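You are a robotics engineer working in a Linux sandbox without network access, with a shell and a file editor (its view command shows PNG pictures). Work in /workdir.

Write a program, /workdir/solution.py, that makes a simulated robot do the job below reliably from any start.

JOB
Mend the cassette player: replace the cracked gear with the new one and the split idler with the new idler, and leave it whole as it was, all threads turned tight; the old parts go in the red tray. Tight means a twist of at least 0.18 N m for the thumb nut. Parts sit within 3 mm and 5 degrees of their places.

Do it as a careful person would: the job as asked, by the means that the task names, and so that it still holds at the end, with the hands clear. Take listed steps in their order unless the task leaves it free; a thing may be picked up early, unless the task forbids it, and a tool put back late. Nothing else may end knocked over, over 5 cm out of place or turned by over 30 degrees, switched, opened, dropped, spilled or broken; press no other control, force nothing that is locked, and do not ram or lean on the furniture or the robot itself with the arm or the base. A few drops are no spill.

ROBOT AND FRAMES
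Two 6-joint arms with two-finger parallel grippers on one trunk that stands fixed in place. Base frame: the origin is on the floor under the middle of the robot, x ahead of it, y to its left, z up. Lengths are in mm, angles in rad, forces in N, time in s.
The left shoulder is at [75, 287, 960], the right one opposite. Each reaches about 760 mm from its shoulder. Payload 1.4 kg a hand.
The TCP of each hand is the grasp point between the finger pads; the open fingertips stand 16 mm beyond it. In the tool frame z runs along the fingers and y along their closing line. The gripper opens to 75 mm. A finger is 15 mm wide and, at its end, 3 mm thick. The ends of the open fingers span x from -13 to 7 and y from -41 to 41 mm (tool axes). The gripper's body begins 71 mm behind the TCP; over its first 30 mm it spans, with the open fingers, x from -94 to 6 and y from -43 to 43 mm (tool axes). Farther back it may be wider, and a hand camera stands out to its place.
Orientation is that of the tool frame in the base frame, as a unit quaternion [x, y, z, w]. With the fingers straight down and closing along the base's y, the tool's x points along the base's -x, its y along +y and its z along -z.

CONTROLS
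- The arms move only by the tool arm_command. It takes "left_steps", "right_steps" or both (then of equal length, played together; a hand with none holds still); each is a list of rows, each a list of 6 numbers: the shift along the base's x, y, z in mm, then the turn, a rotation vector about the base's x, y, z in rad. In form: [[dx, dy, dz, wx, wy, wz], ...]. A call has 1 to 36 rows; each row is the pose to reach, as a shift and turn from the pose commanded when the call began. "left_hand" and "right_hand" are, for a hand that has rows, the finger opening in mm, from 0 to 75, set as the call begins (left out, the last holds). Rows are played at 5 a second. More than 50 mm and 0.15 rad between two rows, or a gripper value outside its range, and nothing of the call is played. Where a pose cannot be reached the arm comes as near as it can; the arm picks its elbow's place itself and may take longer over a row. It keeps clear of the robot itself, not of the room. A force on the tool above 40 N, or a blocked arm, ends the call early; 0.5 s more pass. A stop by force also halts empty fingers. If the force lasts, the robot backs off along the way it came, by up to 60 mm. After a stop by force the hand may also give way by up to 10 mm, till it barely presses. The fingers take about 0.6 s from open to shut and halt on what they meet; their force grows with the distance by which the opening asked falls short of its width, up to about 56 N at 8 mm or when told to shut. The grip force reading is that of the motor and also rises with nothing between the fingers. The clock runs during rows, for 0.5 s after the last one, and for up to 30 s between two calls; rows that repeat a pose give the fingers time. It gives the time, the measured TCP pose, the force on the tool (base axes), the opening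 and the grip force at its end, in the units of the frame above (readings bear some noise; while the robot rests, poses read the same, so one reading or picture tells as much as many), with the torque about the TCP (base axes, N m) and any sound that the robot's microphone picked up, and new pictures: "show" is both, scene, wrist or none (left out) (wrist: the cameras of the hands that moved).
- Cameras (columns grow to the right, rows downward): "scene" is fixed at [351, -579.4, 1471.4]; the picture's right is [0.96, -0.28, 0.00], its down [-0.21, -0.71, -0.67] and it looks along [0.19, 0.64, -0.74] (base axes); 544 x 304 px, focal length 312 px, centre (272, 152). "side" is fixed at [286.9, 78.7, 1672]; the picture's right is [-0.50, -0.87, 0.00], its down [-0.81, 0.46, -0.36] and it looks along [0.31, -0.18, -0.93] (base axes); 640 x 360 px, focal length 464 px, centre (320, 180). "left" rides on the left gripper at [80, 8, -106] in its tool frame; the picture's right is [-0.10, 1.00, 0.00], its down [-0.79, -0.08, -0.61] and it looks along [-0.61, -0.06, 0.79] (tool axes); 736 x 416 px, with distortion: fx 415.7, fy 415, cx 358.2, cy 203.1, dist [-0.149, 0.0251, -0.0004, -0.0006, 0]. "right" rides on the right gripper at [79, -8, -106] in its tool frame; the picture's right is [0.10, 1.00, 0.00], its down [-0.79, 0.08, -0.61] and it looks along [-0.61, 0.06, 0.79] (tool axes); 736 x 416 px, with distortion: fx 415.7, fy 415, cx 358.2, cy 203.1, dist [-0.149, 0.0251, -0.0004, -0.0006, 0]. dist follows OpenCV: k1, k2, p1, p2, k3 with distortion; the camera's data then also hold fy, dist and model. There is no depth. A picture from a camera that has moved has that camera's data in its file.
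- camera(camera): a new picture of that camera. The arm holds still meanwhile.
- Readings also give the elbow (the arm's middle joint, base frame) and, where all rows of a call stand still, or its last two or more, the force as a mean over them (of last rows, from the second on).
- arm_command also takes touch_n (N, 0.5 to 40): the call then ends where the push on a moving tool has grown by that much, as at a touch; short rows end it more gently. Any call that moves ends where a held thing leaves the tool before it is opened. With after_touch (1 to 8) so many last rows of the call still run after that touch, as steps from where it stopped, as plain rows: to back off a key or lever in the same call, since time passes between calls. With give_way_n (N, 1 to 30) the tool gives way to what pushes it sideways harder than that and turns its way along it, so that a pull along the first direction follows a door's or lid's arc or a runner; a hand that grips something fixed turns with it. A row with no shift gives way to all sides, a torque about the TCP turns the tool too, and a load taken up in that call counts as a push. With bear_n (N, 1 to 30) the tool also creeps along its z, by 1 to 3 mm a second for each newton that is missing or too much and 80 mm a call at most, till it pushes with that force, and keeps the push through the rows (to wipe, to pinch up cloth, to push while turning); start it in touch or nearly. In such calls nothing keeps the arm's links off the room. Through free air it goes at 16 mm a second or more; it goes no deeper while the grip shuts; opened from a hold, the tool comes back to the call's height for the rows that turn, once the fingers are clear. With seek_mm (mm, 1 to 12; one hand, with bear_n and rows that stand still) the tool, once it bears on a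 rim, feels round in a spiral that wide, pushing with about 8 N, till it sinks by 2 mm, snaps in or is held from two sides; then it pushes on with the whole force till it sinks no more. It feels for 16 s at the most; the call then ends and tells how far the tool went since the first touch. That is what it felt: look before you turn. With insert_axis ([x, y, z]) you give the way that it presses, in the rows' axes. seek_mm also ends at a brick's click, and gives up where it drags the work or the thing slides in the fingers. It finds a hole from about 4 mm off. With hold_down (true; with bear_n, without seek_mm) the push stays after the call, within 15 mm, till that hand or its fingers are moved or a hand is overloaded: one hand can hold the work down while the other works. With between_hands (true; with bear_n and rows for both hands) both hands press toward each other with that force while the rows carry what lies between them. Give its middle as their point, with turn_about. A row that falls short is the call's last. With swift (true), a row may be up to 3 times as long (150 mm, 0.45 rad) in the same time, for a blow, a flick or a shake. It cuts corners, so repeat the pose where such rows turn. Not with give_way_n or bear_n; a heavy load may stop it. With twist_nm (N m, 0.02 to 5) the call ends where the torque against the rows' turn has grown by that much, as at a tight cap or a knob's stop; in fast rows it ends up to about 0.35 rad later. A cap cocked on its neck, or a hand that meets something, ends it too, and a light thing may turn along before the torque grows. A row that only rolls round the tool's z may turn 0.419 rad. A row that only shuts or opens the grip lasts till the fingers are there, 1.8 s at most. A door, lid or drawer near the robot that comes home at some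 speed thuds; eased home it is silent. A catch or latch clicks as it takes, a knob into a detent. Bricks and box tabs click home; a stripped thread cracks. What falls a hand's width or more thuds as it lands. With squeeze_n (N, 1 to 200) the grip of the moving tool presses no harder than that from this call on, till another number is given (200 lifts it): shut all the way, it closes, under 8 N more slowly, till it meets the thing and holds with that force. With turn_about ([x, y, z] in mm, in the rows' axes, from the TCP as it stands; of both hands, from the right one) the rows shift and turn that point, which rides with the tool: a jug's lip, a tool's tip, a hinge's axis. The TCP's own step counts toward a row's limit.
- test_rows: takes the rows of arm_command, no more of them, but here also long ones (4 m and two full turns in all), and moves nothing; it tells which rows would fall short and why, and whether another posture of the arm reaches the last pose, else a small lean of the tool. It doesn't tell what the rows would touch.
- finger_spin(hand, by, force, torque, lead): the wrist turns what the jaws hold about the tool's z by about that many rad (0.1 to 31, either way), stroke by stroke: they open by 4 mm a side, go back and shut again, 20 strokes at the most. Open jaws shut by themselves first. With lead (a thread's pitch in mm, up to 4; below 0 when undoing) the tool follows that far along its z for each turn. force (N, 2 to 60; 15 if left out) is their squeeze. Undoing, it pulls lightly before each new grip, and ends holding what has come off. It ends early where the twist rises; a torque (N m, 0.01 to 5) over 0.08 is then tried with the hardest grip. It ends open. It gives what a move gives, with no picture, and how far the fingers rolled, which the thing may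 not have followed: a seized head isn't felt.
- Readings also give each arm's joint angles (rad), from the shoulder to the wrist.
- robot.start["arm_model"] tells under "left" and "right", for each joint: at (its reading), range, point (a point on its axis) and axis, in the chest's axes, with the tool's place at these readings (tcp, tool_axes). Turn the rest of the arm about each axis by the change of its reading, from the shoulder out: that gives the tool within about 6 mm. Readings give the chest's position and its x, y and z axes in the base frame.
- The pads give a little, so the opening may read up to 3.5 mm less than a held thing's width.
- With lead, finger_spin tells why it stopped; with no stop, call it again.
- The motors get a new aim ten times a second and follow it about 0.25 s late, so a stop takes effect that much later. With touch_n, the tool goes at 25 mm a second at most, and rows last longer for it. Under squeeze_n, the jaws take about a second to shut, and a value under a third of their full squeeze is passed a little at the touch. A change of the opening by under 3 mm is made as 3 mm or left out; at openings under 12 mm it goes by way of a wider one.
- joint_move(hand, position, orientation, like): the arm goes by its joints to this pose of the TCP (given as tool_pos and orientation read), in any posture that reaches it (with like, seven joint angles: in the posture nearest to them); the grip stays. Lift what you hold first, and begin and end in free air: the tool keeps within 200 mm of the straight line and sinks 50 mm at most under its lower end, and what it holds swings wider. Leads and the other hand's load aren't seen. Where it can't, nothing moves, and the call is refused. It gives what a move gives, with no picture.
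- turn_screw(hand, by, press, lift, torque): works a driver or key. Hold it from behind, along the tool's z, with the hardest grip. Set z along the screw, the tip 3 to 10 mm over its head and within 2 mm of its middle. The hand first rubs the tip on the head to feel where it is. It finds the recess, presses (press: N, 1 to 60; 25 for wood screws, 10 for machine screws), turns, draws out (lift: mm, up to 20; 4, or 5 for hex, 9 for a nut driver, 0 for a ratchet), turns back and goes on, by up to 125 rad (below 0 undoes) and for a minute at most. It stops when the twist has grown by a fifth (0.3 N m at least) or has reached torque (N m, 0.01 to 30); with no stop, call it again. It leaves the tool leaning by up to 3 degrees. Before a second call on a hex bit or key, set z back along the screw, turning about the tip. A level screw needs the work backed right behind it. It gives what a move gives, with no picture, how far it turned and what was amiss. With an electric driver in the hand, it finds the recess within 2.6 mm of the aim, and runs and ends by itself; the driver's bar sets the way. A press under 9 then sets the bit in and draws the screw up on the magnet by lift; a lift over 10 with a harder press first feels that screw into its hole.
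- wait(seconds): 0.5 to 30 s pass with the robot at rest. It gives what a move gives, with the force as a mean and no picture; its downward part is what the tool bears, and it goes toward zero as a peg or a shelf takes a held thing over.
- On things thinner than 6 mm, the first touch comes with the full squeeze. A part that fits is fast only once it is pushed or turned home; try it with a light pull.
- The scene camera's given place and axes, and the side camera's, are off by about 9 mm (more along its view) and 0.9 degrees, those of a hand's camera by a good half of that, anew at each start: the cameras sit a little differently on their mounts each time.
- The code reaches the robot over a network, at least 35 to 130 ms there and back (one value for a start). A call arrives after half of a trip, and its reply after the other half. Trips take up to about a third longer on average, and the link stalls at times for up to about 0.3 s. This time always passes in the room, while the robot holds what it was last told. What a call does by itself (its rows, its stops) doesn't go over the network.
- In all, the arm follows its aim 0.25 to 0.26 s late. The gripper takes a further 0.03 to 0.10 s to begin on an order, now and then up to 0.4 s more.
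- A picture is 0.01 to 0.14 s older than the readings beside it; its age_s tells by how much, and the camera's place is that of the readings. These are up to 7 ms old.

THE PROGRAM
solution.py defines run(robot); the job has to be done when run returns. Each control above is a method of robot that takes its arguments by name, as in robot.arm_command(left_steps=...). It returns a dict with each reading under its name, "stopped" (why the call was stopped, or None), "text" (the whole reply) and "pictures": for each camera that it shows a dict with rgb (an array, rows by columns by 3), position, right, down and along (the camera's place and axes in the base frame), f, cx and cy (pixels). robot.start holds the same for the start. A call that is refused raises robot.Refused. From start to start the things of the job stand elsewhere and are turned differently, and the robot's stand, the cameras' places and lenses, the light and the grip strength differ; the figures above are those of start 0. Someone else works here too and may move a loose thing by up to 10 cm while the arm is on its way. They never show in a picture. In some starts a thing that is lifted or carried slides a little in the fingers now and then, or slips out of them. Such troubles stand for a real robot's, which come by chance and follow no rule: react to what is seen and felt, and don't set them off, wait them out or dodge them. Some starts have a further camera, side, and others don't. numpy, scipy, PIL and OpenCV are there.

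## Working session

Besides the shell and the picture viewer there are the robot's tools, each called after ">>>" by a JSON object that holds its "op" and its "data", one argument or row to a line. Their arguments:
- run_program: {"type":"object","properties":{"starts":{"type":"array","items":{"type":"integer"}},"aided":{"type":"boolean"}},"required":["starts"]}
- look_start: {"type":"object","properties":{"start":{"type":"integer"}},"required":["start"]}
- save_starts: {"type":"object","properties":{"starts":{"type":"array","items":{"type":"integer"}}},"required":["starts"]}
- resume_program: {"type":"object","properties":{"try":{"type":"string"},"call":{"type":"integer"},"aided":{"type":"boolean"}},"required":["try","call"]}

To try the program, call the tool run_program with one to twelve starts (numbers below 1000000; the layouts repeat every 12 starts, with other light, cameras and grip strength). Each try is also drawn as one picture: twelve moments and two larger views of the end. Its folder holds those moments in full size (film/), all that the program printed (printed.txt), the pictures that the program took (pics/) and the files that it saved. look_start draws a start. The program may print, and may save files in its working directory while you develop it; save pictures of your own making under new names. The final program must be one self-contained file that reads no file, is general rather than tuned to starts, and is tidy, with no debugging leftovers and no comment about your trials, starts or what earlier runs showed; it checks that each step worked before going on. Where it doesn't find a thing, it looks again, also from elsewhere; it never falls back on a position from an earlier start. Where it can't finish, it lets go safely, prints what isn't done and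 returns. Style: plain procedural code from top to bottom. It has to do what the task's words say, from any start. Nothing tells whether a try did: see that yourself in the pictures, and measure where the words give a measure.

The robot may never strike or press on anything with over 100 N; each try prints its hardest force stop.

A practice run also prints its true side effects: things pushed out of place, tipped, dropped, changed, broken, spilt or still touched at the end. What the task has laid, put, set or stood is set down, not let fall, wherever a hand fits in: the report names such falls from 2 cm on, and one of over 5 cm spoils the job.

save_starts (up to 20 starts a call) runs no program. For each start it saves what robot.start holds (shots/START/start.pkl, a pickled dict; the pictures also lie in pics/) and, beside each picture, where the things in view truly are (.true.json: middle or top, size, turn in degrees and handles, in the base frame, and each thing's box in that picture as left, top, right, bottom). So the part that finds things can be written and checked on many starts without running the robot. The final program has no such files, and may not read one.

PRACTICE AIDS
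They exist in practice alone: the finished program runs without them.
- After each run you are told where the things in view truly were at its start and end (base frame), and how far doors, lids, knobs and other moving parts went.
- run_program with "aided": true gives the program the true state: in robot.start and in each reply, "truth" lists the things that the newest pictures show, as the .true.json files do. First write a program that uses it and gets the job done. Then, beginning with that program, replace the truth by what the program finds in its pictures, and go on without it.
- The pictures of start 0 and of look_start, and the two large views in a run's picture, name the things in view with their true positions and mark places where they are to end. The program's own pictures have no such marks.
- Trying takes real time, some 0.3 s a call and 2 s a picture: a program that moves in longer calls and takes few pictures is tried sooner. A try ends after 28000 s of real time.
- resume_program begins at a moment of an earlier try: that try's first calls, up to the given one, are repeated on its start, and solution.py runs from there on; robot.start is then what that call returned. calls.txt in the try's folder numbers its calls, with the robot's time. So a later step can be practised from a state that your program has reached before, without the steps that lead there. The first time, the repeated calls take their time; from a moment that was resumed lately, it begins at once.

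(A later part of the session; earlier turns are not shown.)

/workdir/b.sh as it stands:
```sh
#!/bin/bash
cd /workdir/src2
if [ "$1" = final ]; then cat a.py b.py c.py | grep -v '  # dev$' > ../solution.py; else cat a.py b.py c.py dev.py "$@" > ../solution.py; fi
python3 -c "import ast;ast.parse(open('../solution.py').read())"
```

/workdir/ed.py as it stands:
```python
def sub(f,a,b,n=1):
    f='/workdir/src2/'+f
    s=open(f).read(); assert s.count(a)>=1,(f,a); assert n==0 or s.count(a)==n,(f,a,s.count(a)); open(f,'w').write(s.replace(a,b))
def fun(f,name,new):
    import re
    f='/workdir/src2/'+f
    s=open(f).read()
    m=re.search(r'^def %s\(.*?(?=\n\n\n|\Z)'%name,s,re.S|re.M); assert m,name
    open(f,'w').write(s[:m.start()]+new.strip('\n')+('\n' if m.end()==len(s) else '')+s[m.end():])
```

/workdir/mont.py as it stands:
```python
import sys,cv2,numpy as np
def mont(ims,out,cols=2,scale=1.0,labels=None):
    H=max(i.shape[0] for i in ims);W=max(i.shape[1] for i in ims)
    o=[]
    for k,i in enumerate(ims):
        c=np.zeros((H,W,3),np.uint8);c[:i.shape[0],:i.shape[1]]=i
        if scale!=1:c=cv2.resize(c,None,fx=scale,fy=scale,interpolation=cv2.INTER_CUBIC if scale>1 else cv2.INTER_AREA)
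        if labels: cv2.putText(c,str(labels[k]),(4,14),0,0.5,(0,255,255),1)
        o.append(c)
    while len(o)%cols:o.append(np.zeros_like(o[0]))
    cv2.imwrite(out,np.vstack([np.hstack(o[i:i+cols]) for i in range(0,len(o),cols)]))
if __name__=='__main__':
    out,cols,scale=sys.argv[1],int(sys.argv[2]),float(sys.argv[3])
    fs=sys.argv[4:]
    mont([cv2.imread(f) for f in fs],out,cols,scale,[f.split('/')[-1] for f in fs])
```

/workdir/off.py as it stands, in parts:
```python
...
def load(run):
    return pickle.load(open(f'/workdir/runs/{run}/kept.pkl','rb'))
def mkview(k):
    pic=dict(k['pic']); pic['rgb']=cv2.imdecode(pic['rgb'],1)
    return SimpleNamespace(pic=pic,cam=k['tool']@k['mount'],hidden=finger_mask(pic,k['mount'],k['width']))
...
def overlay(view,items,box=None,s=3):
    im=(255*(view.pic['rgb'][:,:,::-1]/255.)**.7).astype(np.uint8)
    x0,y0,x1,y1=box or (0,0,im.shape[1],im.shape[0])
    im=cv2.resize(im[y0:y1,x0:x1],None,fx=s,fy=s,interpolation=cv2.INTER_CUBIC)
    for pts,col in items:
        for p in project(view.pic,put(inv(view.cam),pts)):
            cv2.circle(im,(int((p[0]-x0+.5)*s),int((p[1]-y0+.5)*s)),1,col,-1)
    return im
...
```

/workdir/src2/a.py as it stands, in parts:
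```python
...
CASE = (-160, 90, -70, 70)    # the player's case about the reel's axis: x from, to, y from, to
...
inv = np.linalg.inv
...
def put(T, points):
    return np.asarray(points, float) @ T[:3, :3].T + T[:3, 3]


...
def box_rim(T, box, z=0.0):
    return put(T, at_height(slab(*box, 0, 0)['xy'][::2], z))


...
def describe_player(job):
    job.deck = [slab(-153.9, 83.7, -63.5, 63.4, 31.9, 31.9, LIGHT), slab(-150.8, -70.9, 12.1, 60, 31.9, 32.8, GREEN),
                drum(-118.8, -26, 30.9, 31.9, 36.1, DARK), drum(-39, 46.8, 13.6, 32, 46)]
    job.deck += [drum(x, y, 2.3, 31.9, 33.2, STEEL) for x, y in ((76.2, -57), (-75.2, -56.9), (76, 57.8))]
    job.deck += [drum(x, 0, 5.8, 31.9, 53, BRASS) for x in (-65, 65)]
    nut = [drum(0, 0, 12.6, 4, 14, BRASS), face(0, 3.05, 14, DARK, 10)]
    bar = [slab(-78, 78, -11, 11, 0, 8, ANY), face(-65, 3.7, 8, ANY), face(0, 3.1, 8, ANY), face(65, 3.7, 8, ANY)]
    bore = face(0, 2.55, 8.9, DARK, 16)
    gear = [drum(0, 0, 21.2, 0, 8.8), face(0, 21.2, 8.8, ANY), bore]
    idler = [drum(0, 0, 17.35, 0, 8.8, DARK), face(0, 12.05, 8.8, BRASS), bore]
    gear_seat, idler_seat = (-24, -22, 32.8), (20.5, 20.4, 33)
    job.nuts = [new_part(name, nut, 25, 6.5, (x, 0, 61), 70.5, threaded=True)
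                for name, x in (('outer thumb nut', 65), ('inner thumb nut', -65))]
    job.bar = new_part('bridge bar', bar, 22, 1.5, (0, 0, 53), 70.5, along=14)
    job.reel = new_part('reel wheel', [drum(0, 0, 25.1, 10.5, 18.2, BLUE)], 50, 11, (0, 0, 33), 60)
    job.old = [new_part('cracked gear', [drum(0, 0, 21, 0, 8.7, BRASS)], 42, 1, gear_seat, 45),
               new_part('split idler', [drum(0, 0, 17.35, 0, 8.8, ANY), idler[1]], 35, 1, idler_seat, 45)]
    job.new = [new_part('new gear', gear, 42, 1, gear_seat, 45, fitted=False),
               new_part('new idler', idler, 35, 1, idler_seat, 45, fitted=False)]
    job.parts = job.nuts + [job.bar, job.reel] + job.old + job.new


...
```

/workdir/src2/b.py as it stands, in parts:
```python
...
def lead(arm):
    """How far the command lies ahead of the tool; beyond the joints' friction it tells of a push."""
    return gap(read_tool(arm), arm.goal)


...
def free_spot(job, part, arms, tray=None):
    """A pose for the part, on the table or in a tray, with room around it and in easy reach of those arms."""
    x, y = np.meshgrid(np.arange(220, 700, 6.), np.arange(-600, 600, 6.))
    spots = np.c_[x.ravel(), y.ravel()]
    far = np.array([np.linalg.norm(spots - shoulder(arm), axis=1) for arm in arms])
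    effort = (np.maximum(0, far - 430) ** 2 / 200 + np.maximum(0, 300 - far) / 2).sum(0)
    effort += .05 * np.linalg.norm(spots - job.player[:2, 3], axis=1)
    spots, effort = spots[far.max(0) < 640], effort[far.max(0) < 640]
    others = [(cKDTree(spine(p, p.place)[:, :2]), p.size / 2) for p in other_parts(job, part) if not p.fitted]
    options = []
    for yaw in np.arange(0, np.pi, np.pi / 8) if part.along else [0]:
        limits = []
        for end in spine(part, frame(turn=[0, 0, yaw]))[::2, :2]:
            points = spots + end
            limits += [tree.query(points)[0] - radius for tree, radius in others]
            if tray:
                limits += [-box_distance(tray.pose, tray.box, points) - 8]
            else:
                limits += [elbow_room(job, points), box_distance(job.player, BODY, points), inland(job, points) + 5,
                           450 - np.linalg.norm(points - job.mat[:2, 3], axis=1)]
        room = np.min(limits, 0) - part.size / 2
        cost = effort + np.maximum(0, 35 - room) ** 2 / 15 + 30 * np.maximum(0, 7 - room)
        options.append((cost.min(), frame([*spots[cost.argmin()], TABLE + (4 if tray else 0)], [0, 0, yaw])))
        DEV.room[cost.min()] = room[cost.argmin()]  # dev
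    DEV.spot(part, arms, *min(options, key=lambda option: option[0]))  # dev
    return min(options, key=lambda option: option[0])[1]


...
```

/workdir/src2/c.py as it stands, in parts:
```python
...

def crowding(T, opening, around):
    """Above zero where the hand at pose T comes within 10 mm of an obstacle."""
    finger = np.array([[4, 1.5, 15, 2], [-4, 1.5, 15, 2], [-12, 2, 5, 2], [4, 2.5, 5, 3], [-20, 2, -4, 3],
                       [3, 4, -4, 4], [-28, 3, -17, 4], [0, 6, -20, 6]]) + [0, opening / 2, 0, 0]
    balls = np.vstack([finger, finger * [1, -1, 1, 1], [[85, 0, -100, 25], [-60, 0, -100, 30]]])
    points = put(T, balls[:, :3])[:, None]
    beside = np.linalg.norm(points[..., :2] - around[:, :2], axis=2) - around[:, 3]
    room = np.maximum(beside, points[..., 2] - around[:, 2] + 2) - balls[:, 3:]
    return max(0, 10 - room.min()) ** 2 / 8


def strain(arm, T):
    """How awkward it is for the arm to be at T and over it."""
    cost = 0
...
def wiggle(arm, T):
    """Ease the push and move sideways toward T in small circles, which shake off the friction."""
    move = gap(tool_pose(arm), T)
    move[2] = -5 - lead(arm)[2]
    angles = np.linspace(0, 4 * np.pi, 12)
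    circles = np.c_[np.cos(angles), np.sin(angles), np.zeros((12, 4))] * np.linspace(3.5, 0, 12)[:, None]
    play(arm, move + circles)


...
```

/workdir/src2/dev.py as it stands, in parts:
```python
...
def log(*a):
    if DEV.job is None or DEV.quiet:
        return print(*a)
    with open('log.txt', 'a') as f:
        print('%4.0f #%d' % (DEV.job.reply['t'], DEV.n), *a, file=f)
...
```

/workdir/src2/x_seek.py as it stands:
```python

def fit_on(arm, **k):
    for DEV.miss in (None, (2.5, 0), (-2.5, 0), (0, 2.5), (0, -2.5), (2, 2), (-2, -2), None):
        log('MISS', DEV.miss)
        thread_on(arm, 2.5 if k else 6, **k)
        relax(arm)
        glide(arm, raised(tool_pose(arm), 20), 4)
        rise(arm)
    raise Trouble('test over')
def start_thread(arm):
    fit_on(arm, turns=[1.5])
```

>>> {"op": "resume_program", "data": {
  "try": "025_start9",
  "call": 485
}}

```text
start 9: the program ran to its end; ended at 1147 s after 259 calls; force stops 0; side effects: none; picture: runs/028_start9/film.png
truly, at the start (base frame, mm): cassette player middle [514.0, -93.0, 776.0], turned -106.0 degrees; gear middle [510.0, 165.0, 748.0], turned -90.0 degrees; idler middle [529.0, 235.0, 748.0], turned 130.0 degrees; reel wheel middle [513.0, -129.0, 782.0], turned -106.0 degrees; bridge bar middle [513.0, -129.0, 797.0], turned -106.0 degrees; thumb nut middle [530.0, -66.0, 808.0], turned -106.0 degrees; thumb nut middle [495.0, -191.0, 808.0], turned -106.0 degrees; cracked gear middle [498.0, -100.0, 777.0], turned -106.0 degrees; split idler middle [527.0, -154.0, 777.0], turned -106.0 degrees; deck scrap top [604.0, -331.0, 744.0], turned -79.0 degrees; blue tray middle [575.0, 185.0, 746.0], turned -90.0 degrees; red tray middle [604.0, -331.0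, 752.0], turned -79.0 degrees
truly, at the end (base frame, mm): cassette player middle [454.0, -115.0, 776.0], turned -88.0 degrees; gear middle [442.0, -126.0, 777.0], turned -152.0 degrees; idler middle [419.0, -320.0, 744.0], turned -10.0 degrees; reel wheel middle [428.0, -453.0, 749.0], turned -51.0 degrees; bridge bar middle [471.0, -432.0, 744.0], turned 133.0 degrees; thumb nut middle [455.0, -347.0, 747.0], turned -147.0 degrees; thumb nut middle [445.0, -286.0, 747.0], turned -121.0 degrees; cracked gear middle [552.0, -317.0, 748.0], turned -70.0 degrees; split idler middle [553.0, -376.0, 748.0], turned -113.0 degrees; deck scrap top [596.0, -336.0, 744.0], turned -79.0 degrees; red tray middle [596.0, -336.0, 752.0], turned -79.0 degrees; blue tray middle [576.0, 185.0, 746.0], turned -90.0 degrees; orange t-shirt middle [691.0, 433.0, 781.0], its own corners (two of the hem, then the upper outer ends) [[690.0, 422.0, 783.0], [698.0, 426.0, 745.0], [710.0, 492.0, 745.0], [748.0, 390.0, 745.0]], the middle of its top edge [752.0, 438.0, 746.0], 17% lying open
Stopped: test over. Not done: fit the new idler; put back the reel wheel; put back the bridge bar; screw the outer thumb nut on tight; screw the inner thumb nut on tight; check the cracked gear in the red tray; check the split idler in the red tray; slide the player back.
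```

```bash
cd /workdir && grep -E 'MISS|hover|CAUGHT|   on |steps|floor|SURP|TROU' runs/028_start9/log.txt | cut -c1-130
```

```text
 842 #150      steps 3.4/-4 6.8/-1 3.5/-2 2.3/-4 2.1/-6 0.4/-9 0.1/-13
 842 #150    floor True -0.2 5.3 [ -2.9  -0.3 -13.2]
 861 #152      steps 5.1/-2 4.1/-2 3.6/-2 0.7/-6 0.2/-10 0.2/-13
 887 #154      steps 3.4/-4 3.5/-4 3.7/-5 5.9/-3 0.4/-7 -0.1/-11
 887 #154    floor True 0.8 0.2 [  0.3  -1.  -10.7]
 894 #155 MISS None
 904 #159    hover [ 0.4 -0.   3.7] [ 0.1  0.2 -1.1] held [ 1.5  0.  17.6]
 908 #159      steps 2.5/-3 2.4/-4 0.5/-8 0.5/-11
 909 #161    CAUGHT 0 [ 0.7  1.5 -1.7] (0, 0) [ -1.7  -0.6 -11.2]
 912 #161      steps
 912 #161    on [ 0.2  0.3 -6.1] [-2.1 -0.4 -0.8]
 916 #161 MISS (2.5, 0)
 924 #165    hover [-0.  -0.2  3.2] [ 0.3  0.6 -0.3] held [ 1.4  0.  17.7]
 934 #165      steps -0.4/-1 1.7/-4 2.9/-5 1.0/-8 7.8/-4
 934 #165    on [  1.8   0.1 -10.2] [-0.7 -2.5 -3.8]
 938 #165 MISS (-2.5, 0)
 946 #169    hover [-0.1 -0.1  4.2] [-0.2 -0.3 -2.7] held [ 1.4  0.  17.8]
 951 #169      steps 2.2/-3 1.8/-5 -0.1/-9 0.0/-13
 952 #171    CAUGHT 0 [-2.4  1.6 -0.7] (-2.5, 0) [ -3.    0.4 -13.4]
 957 #171      steps -0.0/-9 0.3/-12
 958 #173    CAUGHT 1 [-2.5  1.4 -0.6] [0. 0.] [ -6.2  -2.  -12.3]
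 964 #173      steps 0.1/-9 0.1/-13
 964 #175    CAUGHT 2 [-1.3  0.  -0.8] [-0.  0.] [ -5.9  -4.5 -13.4]
 970 #175      steps 0.0/-9 0.1/-13
 971 #177    CAUGHT 3 [ 0.1 -1.7 -0.7] [ 0. -0.] [ -2.6  -3.8 -13. ]
 976 #177      steps 0.3/-9 -0.1/-13
 977 #179    CAUGHT 4 [ 0.4 -1.3 -0.8] [0.3 0.4] [  0.4  -4.  -13.1]
 982 #179      steps 0.4/-4 4.6/-3
 982 #179    on [  0.1   0.3 -10.5] [-1.1 -2.  -3.2]
 986 #179 MISS (0, 2.5)
 993 #183    hover [0.1 0.5 4.6] [-1.6  0.2 -3.9] held [ 1.4  0.  17.7]
 999 #183      steps 1.6/-4 2.4/-5 -0.2/-9 0.5/-13
1000 #185    CAUGHT 0 [-1.1  2.7 -0.8] (0, 2.5) [ -0.9   0.  -12.9]
1005 #185      steps 0.1/-9 0.1/-13
1006 #187    CAUGHT 1 [-0.8  3.1 -0.8] [0. 0.] [ -6.   -2.4 -12.6]
1012 #187      steps 0.1/-9 0.1/-13
1012 #189    CAUGHT 2 [ 0.6 -1.4 -0.8] [-0.  0.] [ -3.   -1.5 -13.4]
1018 #189      steps 0.7/-4 2.9/-5
1018 #189    on [ 1.1  0.7 -8.4] [-4.3 -0.3 -5.3]
1022 #189 MISS (0, -2.5)
1030 #193    hover [-0.5 -0.2  3.5] [ 1.  -0.5  0.5] held [ 1.4  0.  17.6]
1038 #193      steps 2.0/1 1.7/-2 2.1/-4 0.1/-7 -0.1/-11
1040 #195    CAUGHT 0 [ 0.4 -1.3 -0.9] (0, -2.5) [ -0.1   0.1 -11.6]
1044 #195      steps 3.8/-4
1044 #195    on [-0.4  0.3 -6.2] [-0.9 -0.1 -3.8]
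1047 #195 MISS (2, 2)
1056 #199    hover [ 0.  -0.4  3. ] [-0.2 -0.6 -1.9] held [ 1.3  0.  17.7]
1060 #199      steps 3.6/-2 0.8/-5 0.0/-9 0.1/-13
1061 #201    CAUGHT 0 [ 1.   2.5 -0.7] (2, 2) [ -1.2  -1.1 -13. ]
1066 #201      steps 1.5/-4 3.7/-4
1066 #201    on [-0.5 -0.1 -9.6] [-1.2 -1.9 -4.2]
1070 #201 MISS (-2, -2)
1078 #205    hover [0.3 0.5 3.3] [-0.3  0.5 -0.7] held [ 1.4  0.1 17.6]
1088 #205      steps 0.5/-1 1.0/-4 4.0/-4 0.1/-8 0.2/-11
1089 #207    CAUGHT 0 [-3.8 -1.8 -0.6] (-2, -2) [ -0.5  -1.3 -11.4]
1094 #207      steps 0.2/-9 0.2/-13
1095 #209    CAUGHT 1 [-1.8  0.7 -0.7] [0. 0.] [ -1.7  -3.1 -13. ]
1100 #209      steps 0.3/-9 -0.1/-13
1101 #211    CAUGHT 2 [-1.7  0.8 -0.6] [-0.  0.] [ -3.3  -5.8 -12.6]
1106 #211      steps 0.3/-5 3.4/-5
1106 #211    on [ 0.7  0.3 -8.4] [-4.  -4.8 -5.4]
1110 #211 MISS None
1118 #215    hover [0.2 0.2 3.1] [-0.4  0.5 -1.3] held [ 1.4  0.  17.6]
1122 #215      steps 2.0/-3 3.5/-4 0.0/-8 8.2/-4
1122 #215    on [ -0.1  -0.  -10.5] [-1.  -0.2 -3.7]
1126 #215 TROUBLE test over
1140 #216      steps 2.5/-3 3.2/-3 4.0/-3 4.2/-3 -0.4/-7 0.5/-11
```

```bash
cd /workdir && python3 - <<'E'
exec(open('/workdir/ed.py').read())
sub('c.py',"move[2] = -5 - lead(arm)[2]","move[2] = -2.5 - lead(arm)[2]")
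sub('a.py',"_seat, 45","_seat, 44.5",4)
E
./b.sh x_seek.py; echo /workdir/runs/025_start6/ck11.pkl > resume.txt
```

```text
(no output)
```

>>> {"op": "resume_program", "data": {
  "try": "025_start6",
  "call": 761
}}

```text
start 6: the program ran to its end; ended at 1334 s after 226 calls; force stops 0; side effects: none; picture: runs/029_start6/film.png
truly, at the start (base frame, mm): cassette player middle [524.0, 75.0, 776.0], turned -53.0 degrees; gear middle [460.0, 315.0, 748.0], turned -90.0 degrees; idler middle [470.0, 384.0, 748.0], turned 94.0 degrees; reel wheel middle [552.0, 53.0, 782.0], turned -53.0 degrees; bridge bar middle [552.0, 53.0, 797.0], turned -53.0 degrees; thumb nut middle [513.0, 105.0, 808.0], turned -53.0 degrees; thumb nut middle [591.0, 0.0, 808.0], turned -53.0 degrees; cracked gear middle [520.0, 59.0, 777.0], turned -53.0 degrees; split idler middle [581.0, 48.0, 777.0], turned -53.0 degrees; deck scrap top [534.0, -183.0, 744.0], turned -85.0 degrees; red tray middle [534.0, -183.0, 752.0], turned -85.0 degrees; blue tray middle [525.0, 335.0, 746.0], turned -90.0 degrees
truly, at the end (base frame, mm): cassette player middle [418.0, 24.0, 776.0], turned -82.0 degrees; gear middle [407.0, 11.0, 777.0], turned -141.0 degrees; idler middle [456.0, -27.0, 777.0], turned -1.0 degrees; reel wheel middle [432.0, -10.0, 782.0], turned -74.0 degrees; bridge bar middle [431.0, -10.0, 797.0], turned -82.0 degrees; thumb nut middle [409.0, 196.0, 747.0], turned -72.0 degrees; thumb nut middle [398.0, -157.0, 747.0], turned 22.0 degrees; cracked gear middle [511.0, -179.0, 748.0], turned 164.0 degrees; split idler middle [563.0, -195.0, 748.0], turned -87.0 degrees; deck scrap top [534.0, -184.0, 744.0], turned -85.0 degrees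; blue tray middle [528.0, 334.0, 746.0], turned -90.0 degrees; red tray middle [534.0, -184.0, 752.0], turned -85.0 degrees; yellow tub middle [660.0, -442.0, 762.0], turned -90.0 degrees
Stopped: test over. Not done: screw the outer thumb nut on tight; screw the inner thumb nut on tight; check the cracked gear in the red tray; check the split idler in the red tray; slide the player back.
```

```bash
cd /workdir && grep -E 'MISS|hover|CAUGHT|   on |floor|SURP|TROU' runs/029_start6/log.txt | cut -c1-130; grep -m2 steps runs/029_start6/log.txt
```

```text
1108 #245    floor True 5.2 4.4 [ -2.2  -1.4 -14.6]
1118 #246 MISS None
1128 #250    hover [0.2 0.1 2.4] [ 1.6 -0.2  1.1] held [-0.7  0.2 27.3]
1131 #250    on [ 0.1  0.1 -4.3] [ 1.   0.1 -4.3]
1135 #250 MISS (2.5, 0)
1141 #254    hover [0.4 0.2 3.9] [ 0.4 -0.5 -3.6] held [-1.1  0.2 28.2]
1150 #256    CAUGHT 0 [ 2.  -0.1 -1.4] (2.5, 0) [  1.    0.9 -10.9]
1157 #258    CAUGHT 1 [ 0.3  1.8 -1.2] [0. 0.] [ -1.1  -0.3 -14.5]
1163 #260    CAUGHT 2 [ 0.7 -0.  -1.4] [-0.  0.] [ -0.7  -0.3 -10.7]
1166 #260    on [-0.3 -0.8 -4.8] [-0.2 -0.5  0.9]
1169 #260 MISS (-2.5, 0)
1176 #264    hover [ 0.  -0.1  3.6] [ 1.9 -0.9 -3.3] held [-1.5  0.3 28.6]
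1184 #264    on [-3.1 -0.8 -3.8] [ 0.9  0.7 -4.8]
1187 #264 MISS (0, 2.5)
1194 #268    hover [ 0.  -0.5  3.7] [ 1.9 -1.4 -3.7] held [-1.5  0.4 28.5]
1201 #270    CAUGHT 0 [ 0.9  3.5 -1.3] (0, 2.5) [  0.3  -0.7 -13.9]
1208 #272    CAUGHT 1 [ 1.1  1.2 -1.4] [0. 0.] [ -1.1   0.1 -14. ]
1212 #272    on [-1.3 -0.2 -4.2] [-0.8 -1.1 -3.7]
1215 #272 MISS (0, -2.5)
1225 #276    hover [-0.2  0.1  2.7] [ 0.9 -1.4 -0.3] held [-1.5  0.6 28.4]
1233 #276    on [-2.2 -1.2 -5.1] [-0.5 -2.  -5.1]
1236 #276 MISS (2, 2)
1245 #280    hover [-0.2  0.1  3.7] [2.6 0.8 2.6] held [-1.5  0.6 28.4]
1253 #282    CAUGHT 0 [ 2.4  1.2 -1.1] (2, 2) [  3.2   0.5 -14.2]
1259 #284    CAUGHT 1 [ 1.2  3.2 -0.9] [0. 0.] [ -1.2  -1.  -10.8]
1264 #284    on [ 0.1  0.1 -4.9] [-0.7 -0.6 -6.5]
1268 #284 MISS (-2, -2)
1274 #288    hover [ 0.5 -0.1  4.6] [ 1.5  0.1 -3.6] held [-2.   0.9 29. ]
1279 #288    on [-2.7 -1.2 -5.8] [ 0.4 -0.3 -5.3]
1283 #288 MISS None
1289 #292    hover [ 0.6 -0.1  5.4] [ 1.4 -0.3 -5. ] held [-1.7  0.8 28.7]
1294 #294    CAUGHT 0 [-0.3  0.6 -2.1] (0, 0) [  1.3   0.1 -13.8]
1300 #296    CAUGHT 1 [ 0.4  0.2 -1.3] [0. 0.] [  0.5  -0.1 -10.7]
1306 #298    CAUGHT 2 [ 0.2  0.5 -1.4] [-0.  0.] [  0.2   0.2 -10.3]
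1310 #298    on [-0.9  0.1 -3.3] [ 0.4 -0.8 -4.6]
1313 #298 TROUBLE test over
1108 #245      steps 4.4/-4 3.1/-5 4.5/-4 3.4/-5 1.8/-7 0.5/-11 0.1/-15
1131 #250      steps 1.5/-1 1.5/-4 3.7/-4
```

```bash
cd /workdir && cat > tmp2.py <<'E'
exec(open('off.py').read())
from mont import mont
ims=[]
for run,t in (('025_start6',1111),('025_start7',1066)):
    K=load(run); k=min(K,key=lambda k:abs(k['t']-t))
    T=k['tool']
    print(run,k['t'],'tool',T[:3,3],'in player',(inv(k['player'])@T)[:3,3], 'w',k['width'])
    job,_,_,_=pickle.load(open(f'runs/{run}/ck11.pkl','rb'))
    tr=job.trays['red']
    print(' tray in tool frame (x,y)', put(inv(T),put(tr.pose,[[x,y,25] for x in (-80,80) for y in (-65,65)])))
    print(' case', put(inv(T),put(k['player'],[[90,y,32] for y in (-70,70)]+[[70,-88,26],[65,0,71],[78,11,61],[78,-11,61]])))
    ims.append(overlay(mkview(k),[(box_rim(tr.pose,tr.box,25),(0,255,255)),(box_rim(k['player'],CASE,32),(0,255,0))],None,1))
mont(ims,'v/a.png',2,1)
E
python3 tmp2.py; grep -B3 -A3 'floor True 5.5' runs/025_start7/log.txt | cut -c1-200
```

```text
025_start6 1111.4 tool [ 395.6 -157.   765. ] in player [141.5 -58.3  25.3] w 24.2
 tray in tool frame (x,y) [[  16.4 -109.4   -0. ]
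 [ -57.5   -2.5   -0.1]
 [-115.2 -200.4   -0.3]
 [-189.1  -93.4   -0.4]]
 case [[ -17.1   50.    -6.8]
 [-136.2  -23.6   -7.6]
 [ -12.4   76.5   -0.7]
 [ -89.6   34.5  -46.3]
 [ -92.1   17.6  -36.3]
 [ -73.4   29.2  -36.2]]
025_start7 1067.2 tool [ 363.8 -138.3  766.4] in player [138.1 -65.5  25.4] w 24.2
 tray in tool frame (x,y) [[-193.3  -73.8    1.1]
 [-145.5 -194.7    1.2]
 [ -44.5  -15.     1.3]
 [   3.3 -135.9    1.4]]
 case [[ -14.8   46.    -6.8]
 [-143.6   -8.8   -4.3]
 [  -6.    71.5   -1.2]
 [ -89.6   41.2  -44.6]
 [ -94.4   25.1  -34.4]
 [ -74.2   33.7  -34.8]]
1046 #207 take outer thumb nut right pitch 0.0 cost 0.8 d 339 turn -0.2
1051 #208    see outer thumb nut 0.79 0.62 0.79 0.62 [ 0.5 -0.5 -0.1  0.  -0.   0. ]
1053 #209    see outer thumb nut 0.81 0.62 0.81 0.62 [-0.5  0.5  0.2 -0.   0.  -0. ]
1062 #209    floor True 5.5 3.7 [-2.2  0.3 -5.6]
1067 #210    see outer thumb nut 0.56 0.16 0.56 0.44 [-2.3 -1.6 -0.  -0.  -0.   0. ]
1067 #210    held [ 3.1 -0.3 22.8] tip [138.2 -65.2   9.4] ax [0.2 1. ] yaw 113 q2 1.78 q5 0.09 w 24.2 F [0.2, 0.5, 0.3] Mz -0.01 lead [ 0.5 -0.1  2.8  0.1 -0.5  0. ]
1074 #211    look 0.71 [-2.7  0.9  0.7 -0.3 -0.3  0.3]
```

```bash
cd /workdir && python3 - <<'E'
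exec(open('/workdir/ed.py').read())
fun('c.py','crowding','''
def crowding(T, opening, around):
    """Above zero where the hand at pose T, taken as a set of balls, comes within 10 mm of an obstacle."""
    finger = [[4, 1.5, 15, 2], [-4, 1.5, 15, 2], [-12, 2, 5, 2], [4, 2.5, 5, 3], [-20, 2, -4, 3], [3, 4, -4, 4],
              [-30, 3, -15, 4], [0, 6, -20, 6], [-16, 5, -20, 6], [-46, 6, -28, 6], [-2, 12, -40, 10]]
    finger += [[-64, 9, -42, 8]] + [[x, y, -60, 11] for x in range(-84, 0, 20) for y in (6, 22)]
    finger = np.add(finger, [0, opening / 2, 0, 0])
    balls = np.vstack([finger, finger * [1, -1, 1, 1], [[85, 0, -100, 25], [-70, 0, -96, 25]]])
    points = put(T, balls[:, :3])[:, None]
    beside = np.linalg.norm(points[..., :2] - around[:, :2], axis=2) - around[:, 3]
    room = np.maximum(beside, points[..., 2] - around[:, 2] + 2) - balls[:, 3:]
    return max(0, 10 - room.min()) ** 2 / 8
''')
E
grep -B7 -A12 'left the tool' runs/025_start0/log.txt | grep -v ' see ' | cut -c1-330; echo; grep -B8 -A8 SURPRISE runs/025_start8/log.txt | cut -c1-330;  grep -E 'take|lay|floor' runs/025_start9/log.txt | cut -c1-120 | sed -n 1,16p
```

```text
1079 #207    hover 0 [ 0.4 -0.3  2.5] [0. 0.] [ 1.7  0.6 -0.3] held [ 2.8 -0.1 23.6]
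1081 #207    CAUGHT [-0.   1.1  1.4] [ 0.3  0.6 -7.2]
1082 #208    look 0.70 [ 1.4 -0.6 -0.1 -0.  -0.1 -0.2]
1085 #210    look 0.71 [-1.5  0.1  0.4 -0.2  0.2  0.1]
1087 #211 SAID stopped in row 1 (right hand): the held thing left the tool; the commanded pose is now the measured one
1087 #211 SURPRISE part tip [60.6  5.1 85.5] ax [ 0.8 -1.2] yaw 114 q2 1.28 q5 0.28 w 0.0 F [-0.1, 0.3, -0.5] Mz 0.03 lead [0. 0. 0. 0. 0. 0.] [('thumb nut', [448.0, 368.0, 747.0], 96.0, 0), ('thumb nut', [415.0, -118.0, 814.0], -158.0, 0)]
1092 #212    look 0.66 [-0.2  1.2  0.1  0.1 -0.2  0.2]
1092 #213    sits True 0.71 up 7.2
1096 #214    look 0.68 [ 0.  -1.3  0.3 -0.4  0.5  0. ]
1099 #215    look 0.70 [ 0.2 -0.3 -0.1  0.   0.2 -0.1]
1099 #216    sits True 0.80 up 5.1
1109 #216    do up 0 up 5.1 False tip [65.1  1.5 71.9] ax [-0.6  0.2] yaw 45 q2 1.63 q5 1.40 w 24.2 F [1.8, 0.6, 2.4] Mz 0.13 lead [ 0.3  0.1 -4.7 -0.2 -0.  -0.3] TRUE 814.0 30.0
1118 #217    look 0.70 [-0.4  0.2  0.1 -0.2 -0.1  0.1]
1118 #218    sits True 0.81 up 4.3

1278 #209    look 0.70 [ 1.2 -0.2  0.4 -0.1 -0.1 -0. ]
1278 #210    see outer thumb nut 0.79 0.65 0.79 0.65 [-0.5  0.2 -0.3 -0.2 -0.2  0. ]
1278 #210    sits True 0.79 up -0.3
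1284 #210 SAID stopped in row 2 (right hand): the torque grew by the amount asked; the commanded pose is now the measured one
1284 #210    do up 13 up 0.0 True tip [65.2  0.1 68. ] ax [-0.1  0.2] yaw -174 q2 1.21 q5 -1.36 w 23.8 F [4.8, 4.9, 1.9] Mz -0.14 lead [0. 0. 0. 0. 0. 0.] TRUE 808.0 -121.0
1287 #210 === step 12 mount inner thumb nut call 764
1291 #210 take inner thumb nut left pitch 0.0 cost 0.7 d 436 turn -0.0
1296 #211    see inner thumb nut 0.08 0.27 0.08 0.27 [ 0.9  3.4  0.2  0.  -0.  -0. ]
1296 #211 SURPRISE part tip [-57.1 117.6  47.3] ax [-0.2  0.7] yaw 45 q2 1.07 q5 0.03 w 39.0 F [-3.1, 1.2, 0.4] Mz -0.04 lead [-2.7 -1.6 -2.2 -0.4  0.5  0.4] [('thumb nut', [523.0, 98.0, 747.0], -77.0, 0), ('thumb nut', [424.0, -20.0, 808.0], -121.0, 0)]
1301 #212    see inner thumb nut 0.17 0.40 [-0.3 -0.3  0.2 -0.   0.   0. ]
1301 #213    see inner thumb nut 0.11 0.25 [-4.3  0.6 -0.8  0.   0.   0. ]
1301 #214    see inner thumb nut 0.13 0.23 [ 0.3 -1.5  0.4  0.   0.  -0. ]
1301 #215    see inner thumb nut 0.11 0.17 [ 5.  -3.   0.3  0.   0.   0. ]
1301 #215 pick out inner thumb nut [('0.40', array([415.2, 109.4, 772.2])), ('0.25', array([334.7,  -8.2, 771.2])), ('0.23', array([363.3, 109.7, 772.4]))]
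1304 #216    see inner thumb nut 0.69 0.65 [ 2.6  0.3 -1.2 -0.   0.   0. ]
1304 #217    see inner thumb nut 0.17 0.52 [ 2.1 -0.2 -0.9  0.  -0.   0. ]
1304 #218    see inner thumb nut 0.16 0.34 [-0.3  0.6 -0.3 -0.   0.   0. ]
   6 #1 find player 0.77
  44 #8 find player 0.73
 346 #79 lay outer thumb nut True [ 0.  -0.8 -4.1] [-1.3 -0.4 -5.8] [ 442.  -300.8  735.9]
 584 #107 lay inner thumb nut True [ 0.3 -0.1 -4.5] [-1.3  0.9 -8.1] [ 454.3 -360.1  735.5]
 589 #107 take bridge bar right pitch 0.0 cost 5.3 d 443 turn 1.3
 619 #114 lay bridge bar True [ 1.4 -0.1 -4.6] [-0.5  1.  -8.5] [ 473.4 -444.1  735.4]
 624 #114 take reel wheel right pitch 0.0 cost 0.2 d 446 turn -0.8
 654 #121 lay reel wheel True [ 0.4 -0.3 -4.7] [-2.1 -1.6 -8.5] [ 430.4 -468.3  735.3]
 658 #121 take cracked gear right pitch 0.3 cost 3.3 d 431 turn -0.8
 687 #128 lay cracked gear True [ 1.  -0.1 -3. ] [-2.  -0.8 -8.1] [ 557.  -324.1  741. ]
 694 #128 take new gear left pitch 0.0 cost 0.3 d 461 turn 0.6
 710 #130    floor True -1.4 4.0 [-2.8  0.2 -9. ]
 730 #132 lay new gear True [ 1.2 -0.8 -1. ] [-1.8  0.7 -8.6] [419.2  41.2 739. ]
 737 #132 take new gear right pitch 0.3 cost 3.7 d 526 turn 0.2
 754 #134    floor True -0.3 -0.2 [ -1.8  -0.3 -10.5]
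 786 #141 take split idler right pitch 0.3 cost 4.6 d 457 turn -0.8
```

```bash
cd /workdir && python3 - <<'E'
exec(open('/workdir/ed.py').read())
sub('b.py',"cost = effort + np.maximum(0, 35 - room) ** 2 / 15","cost = effort * (.3 if tray else 1) + np.maximum(0, 35 - room) ** 2 / 15")
E
./b.sh; cat > sumr.sh <<'E'
#!/bin/bash
for d in $(ls -d /workdir/runs/$1_start* | sort -t t -k3 -n); do echo "--- $(basename $d) $(head -c 70 $d/printed.txt | head -1)"; awk '/=== step/{st=$5} /CAUGHT/{c[st]++} /SURPRISE/{s=s" ["$1" "$2" s"st" "$4"]"} /left the tool/{s=s" [LEFT s"st"]"} /REFUSED/{s=s" [REF]"} /BIG LEAD/{s=s" [LEAD]"} / floor /{if($5>2.5||$5<-2.5)s=s" [floor s"st" "$5"]"} / stroke /{if($4>0)s=s" [stroke "$4"]"} END{for(k in c)s=s" caught s"k":"c[k]; print s}' $d/log.txt | cut -c1-400; done
E
chmod +x sumr.sh
```

```text
(no output)
```

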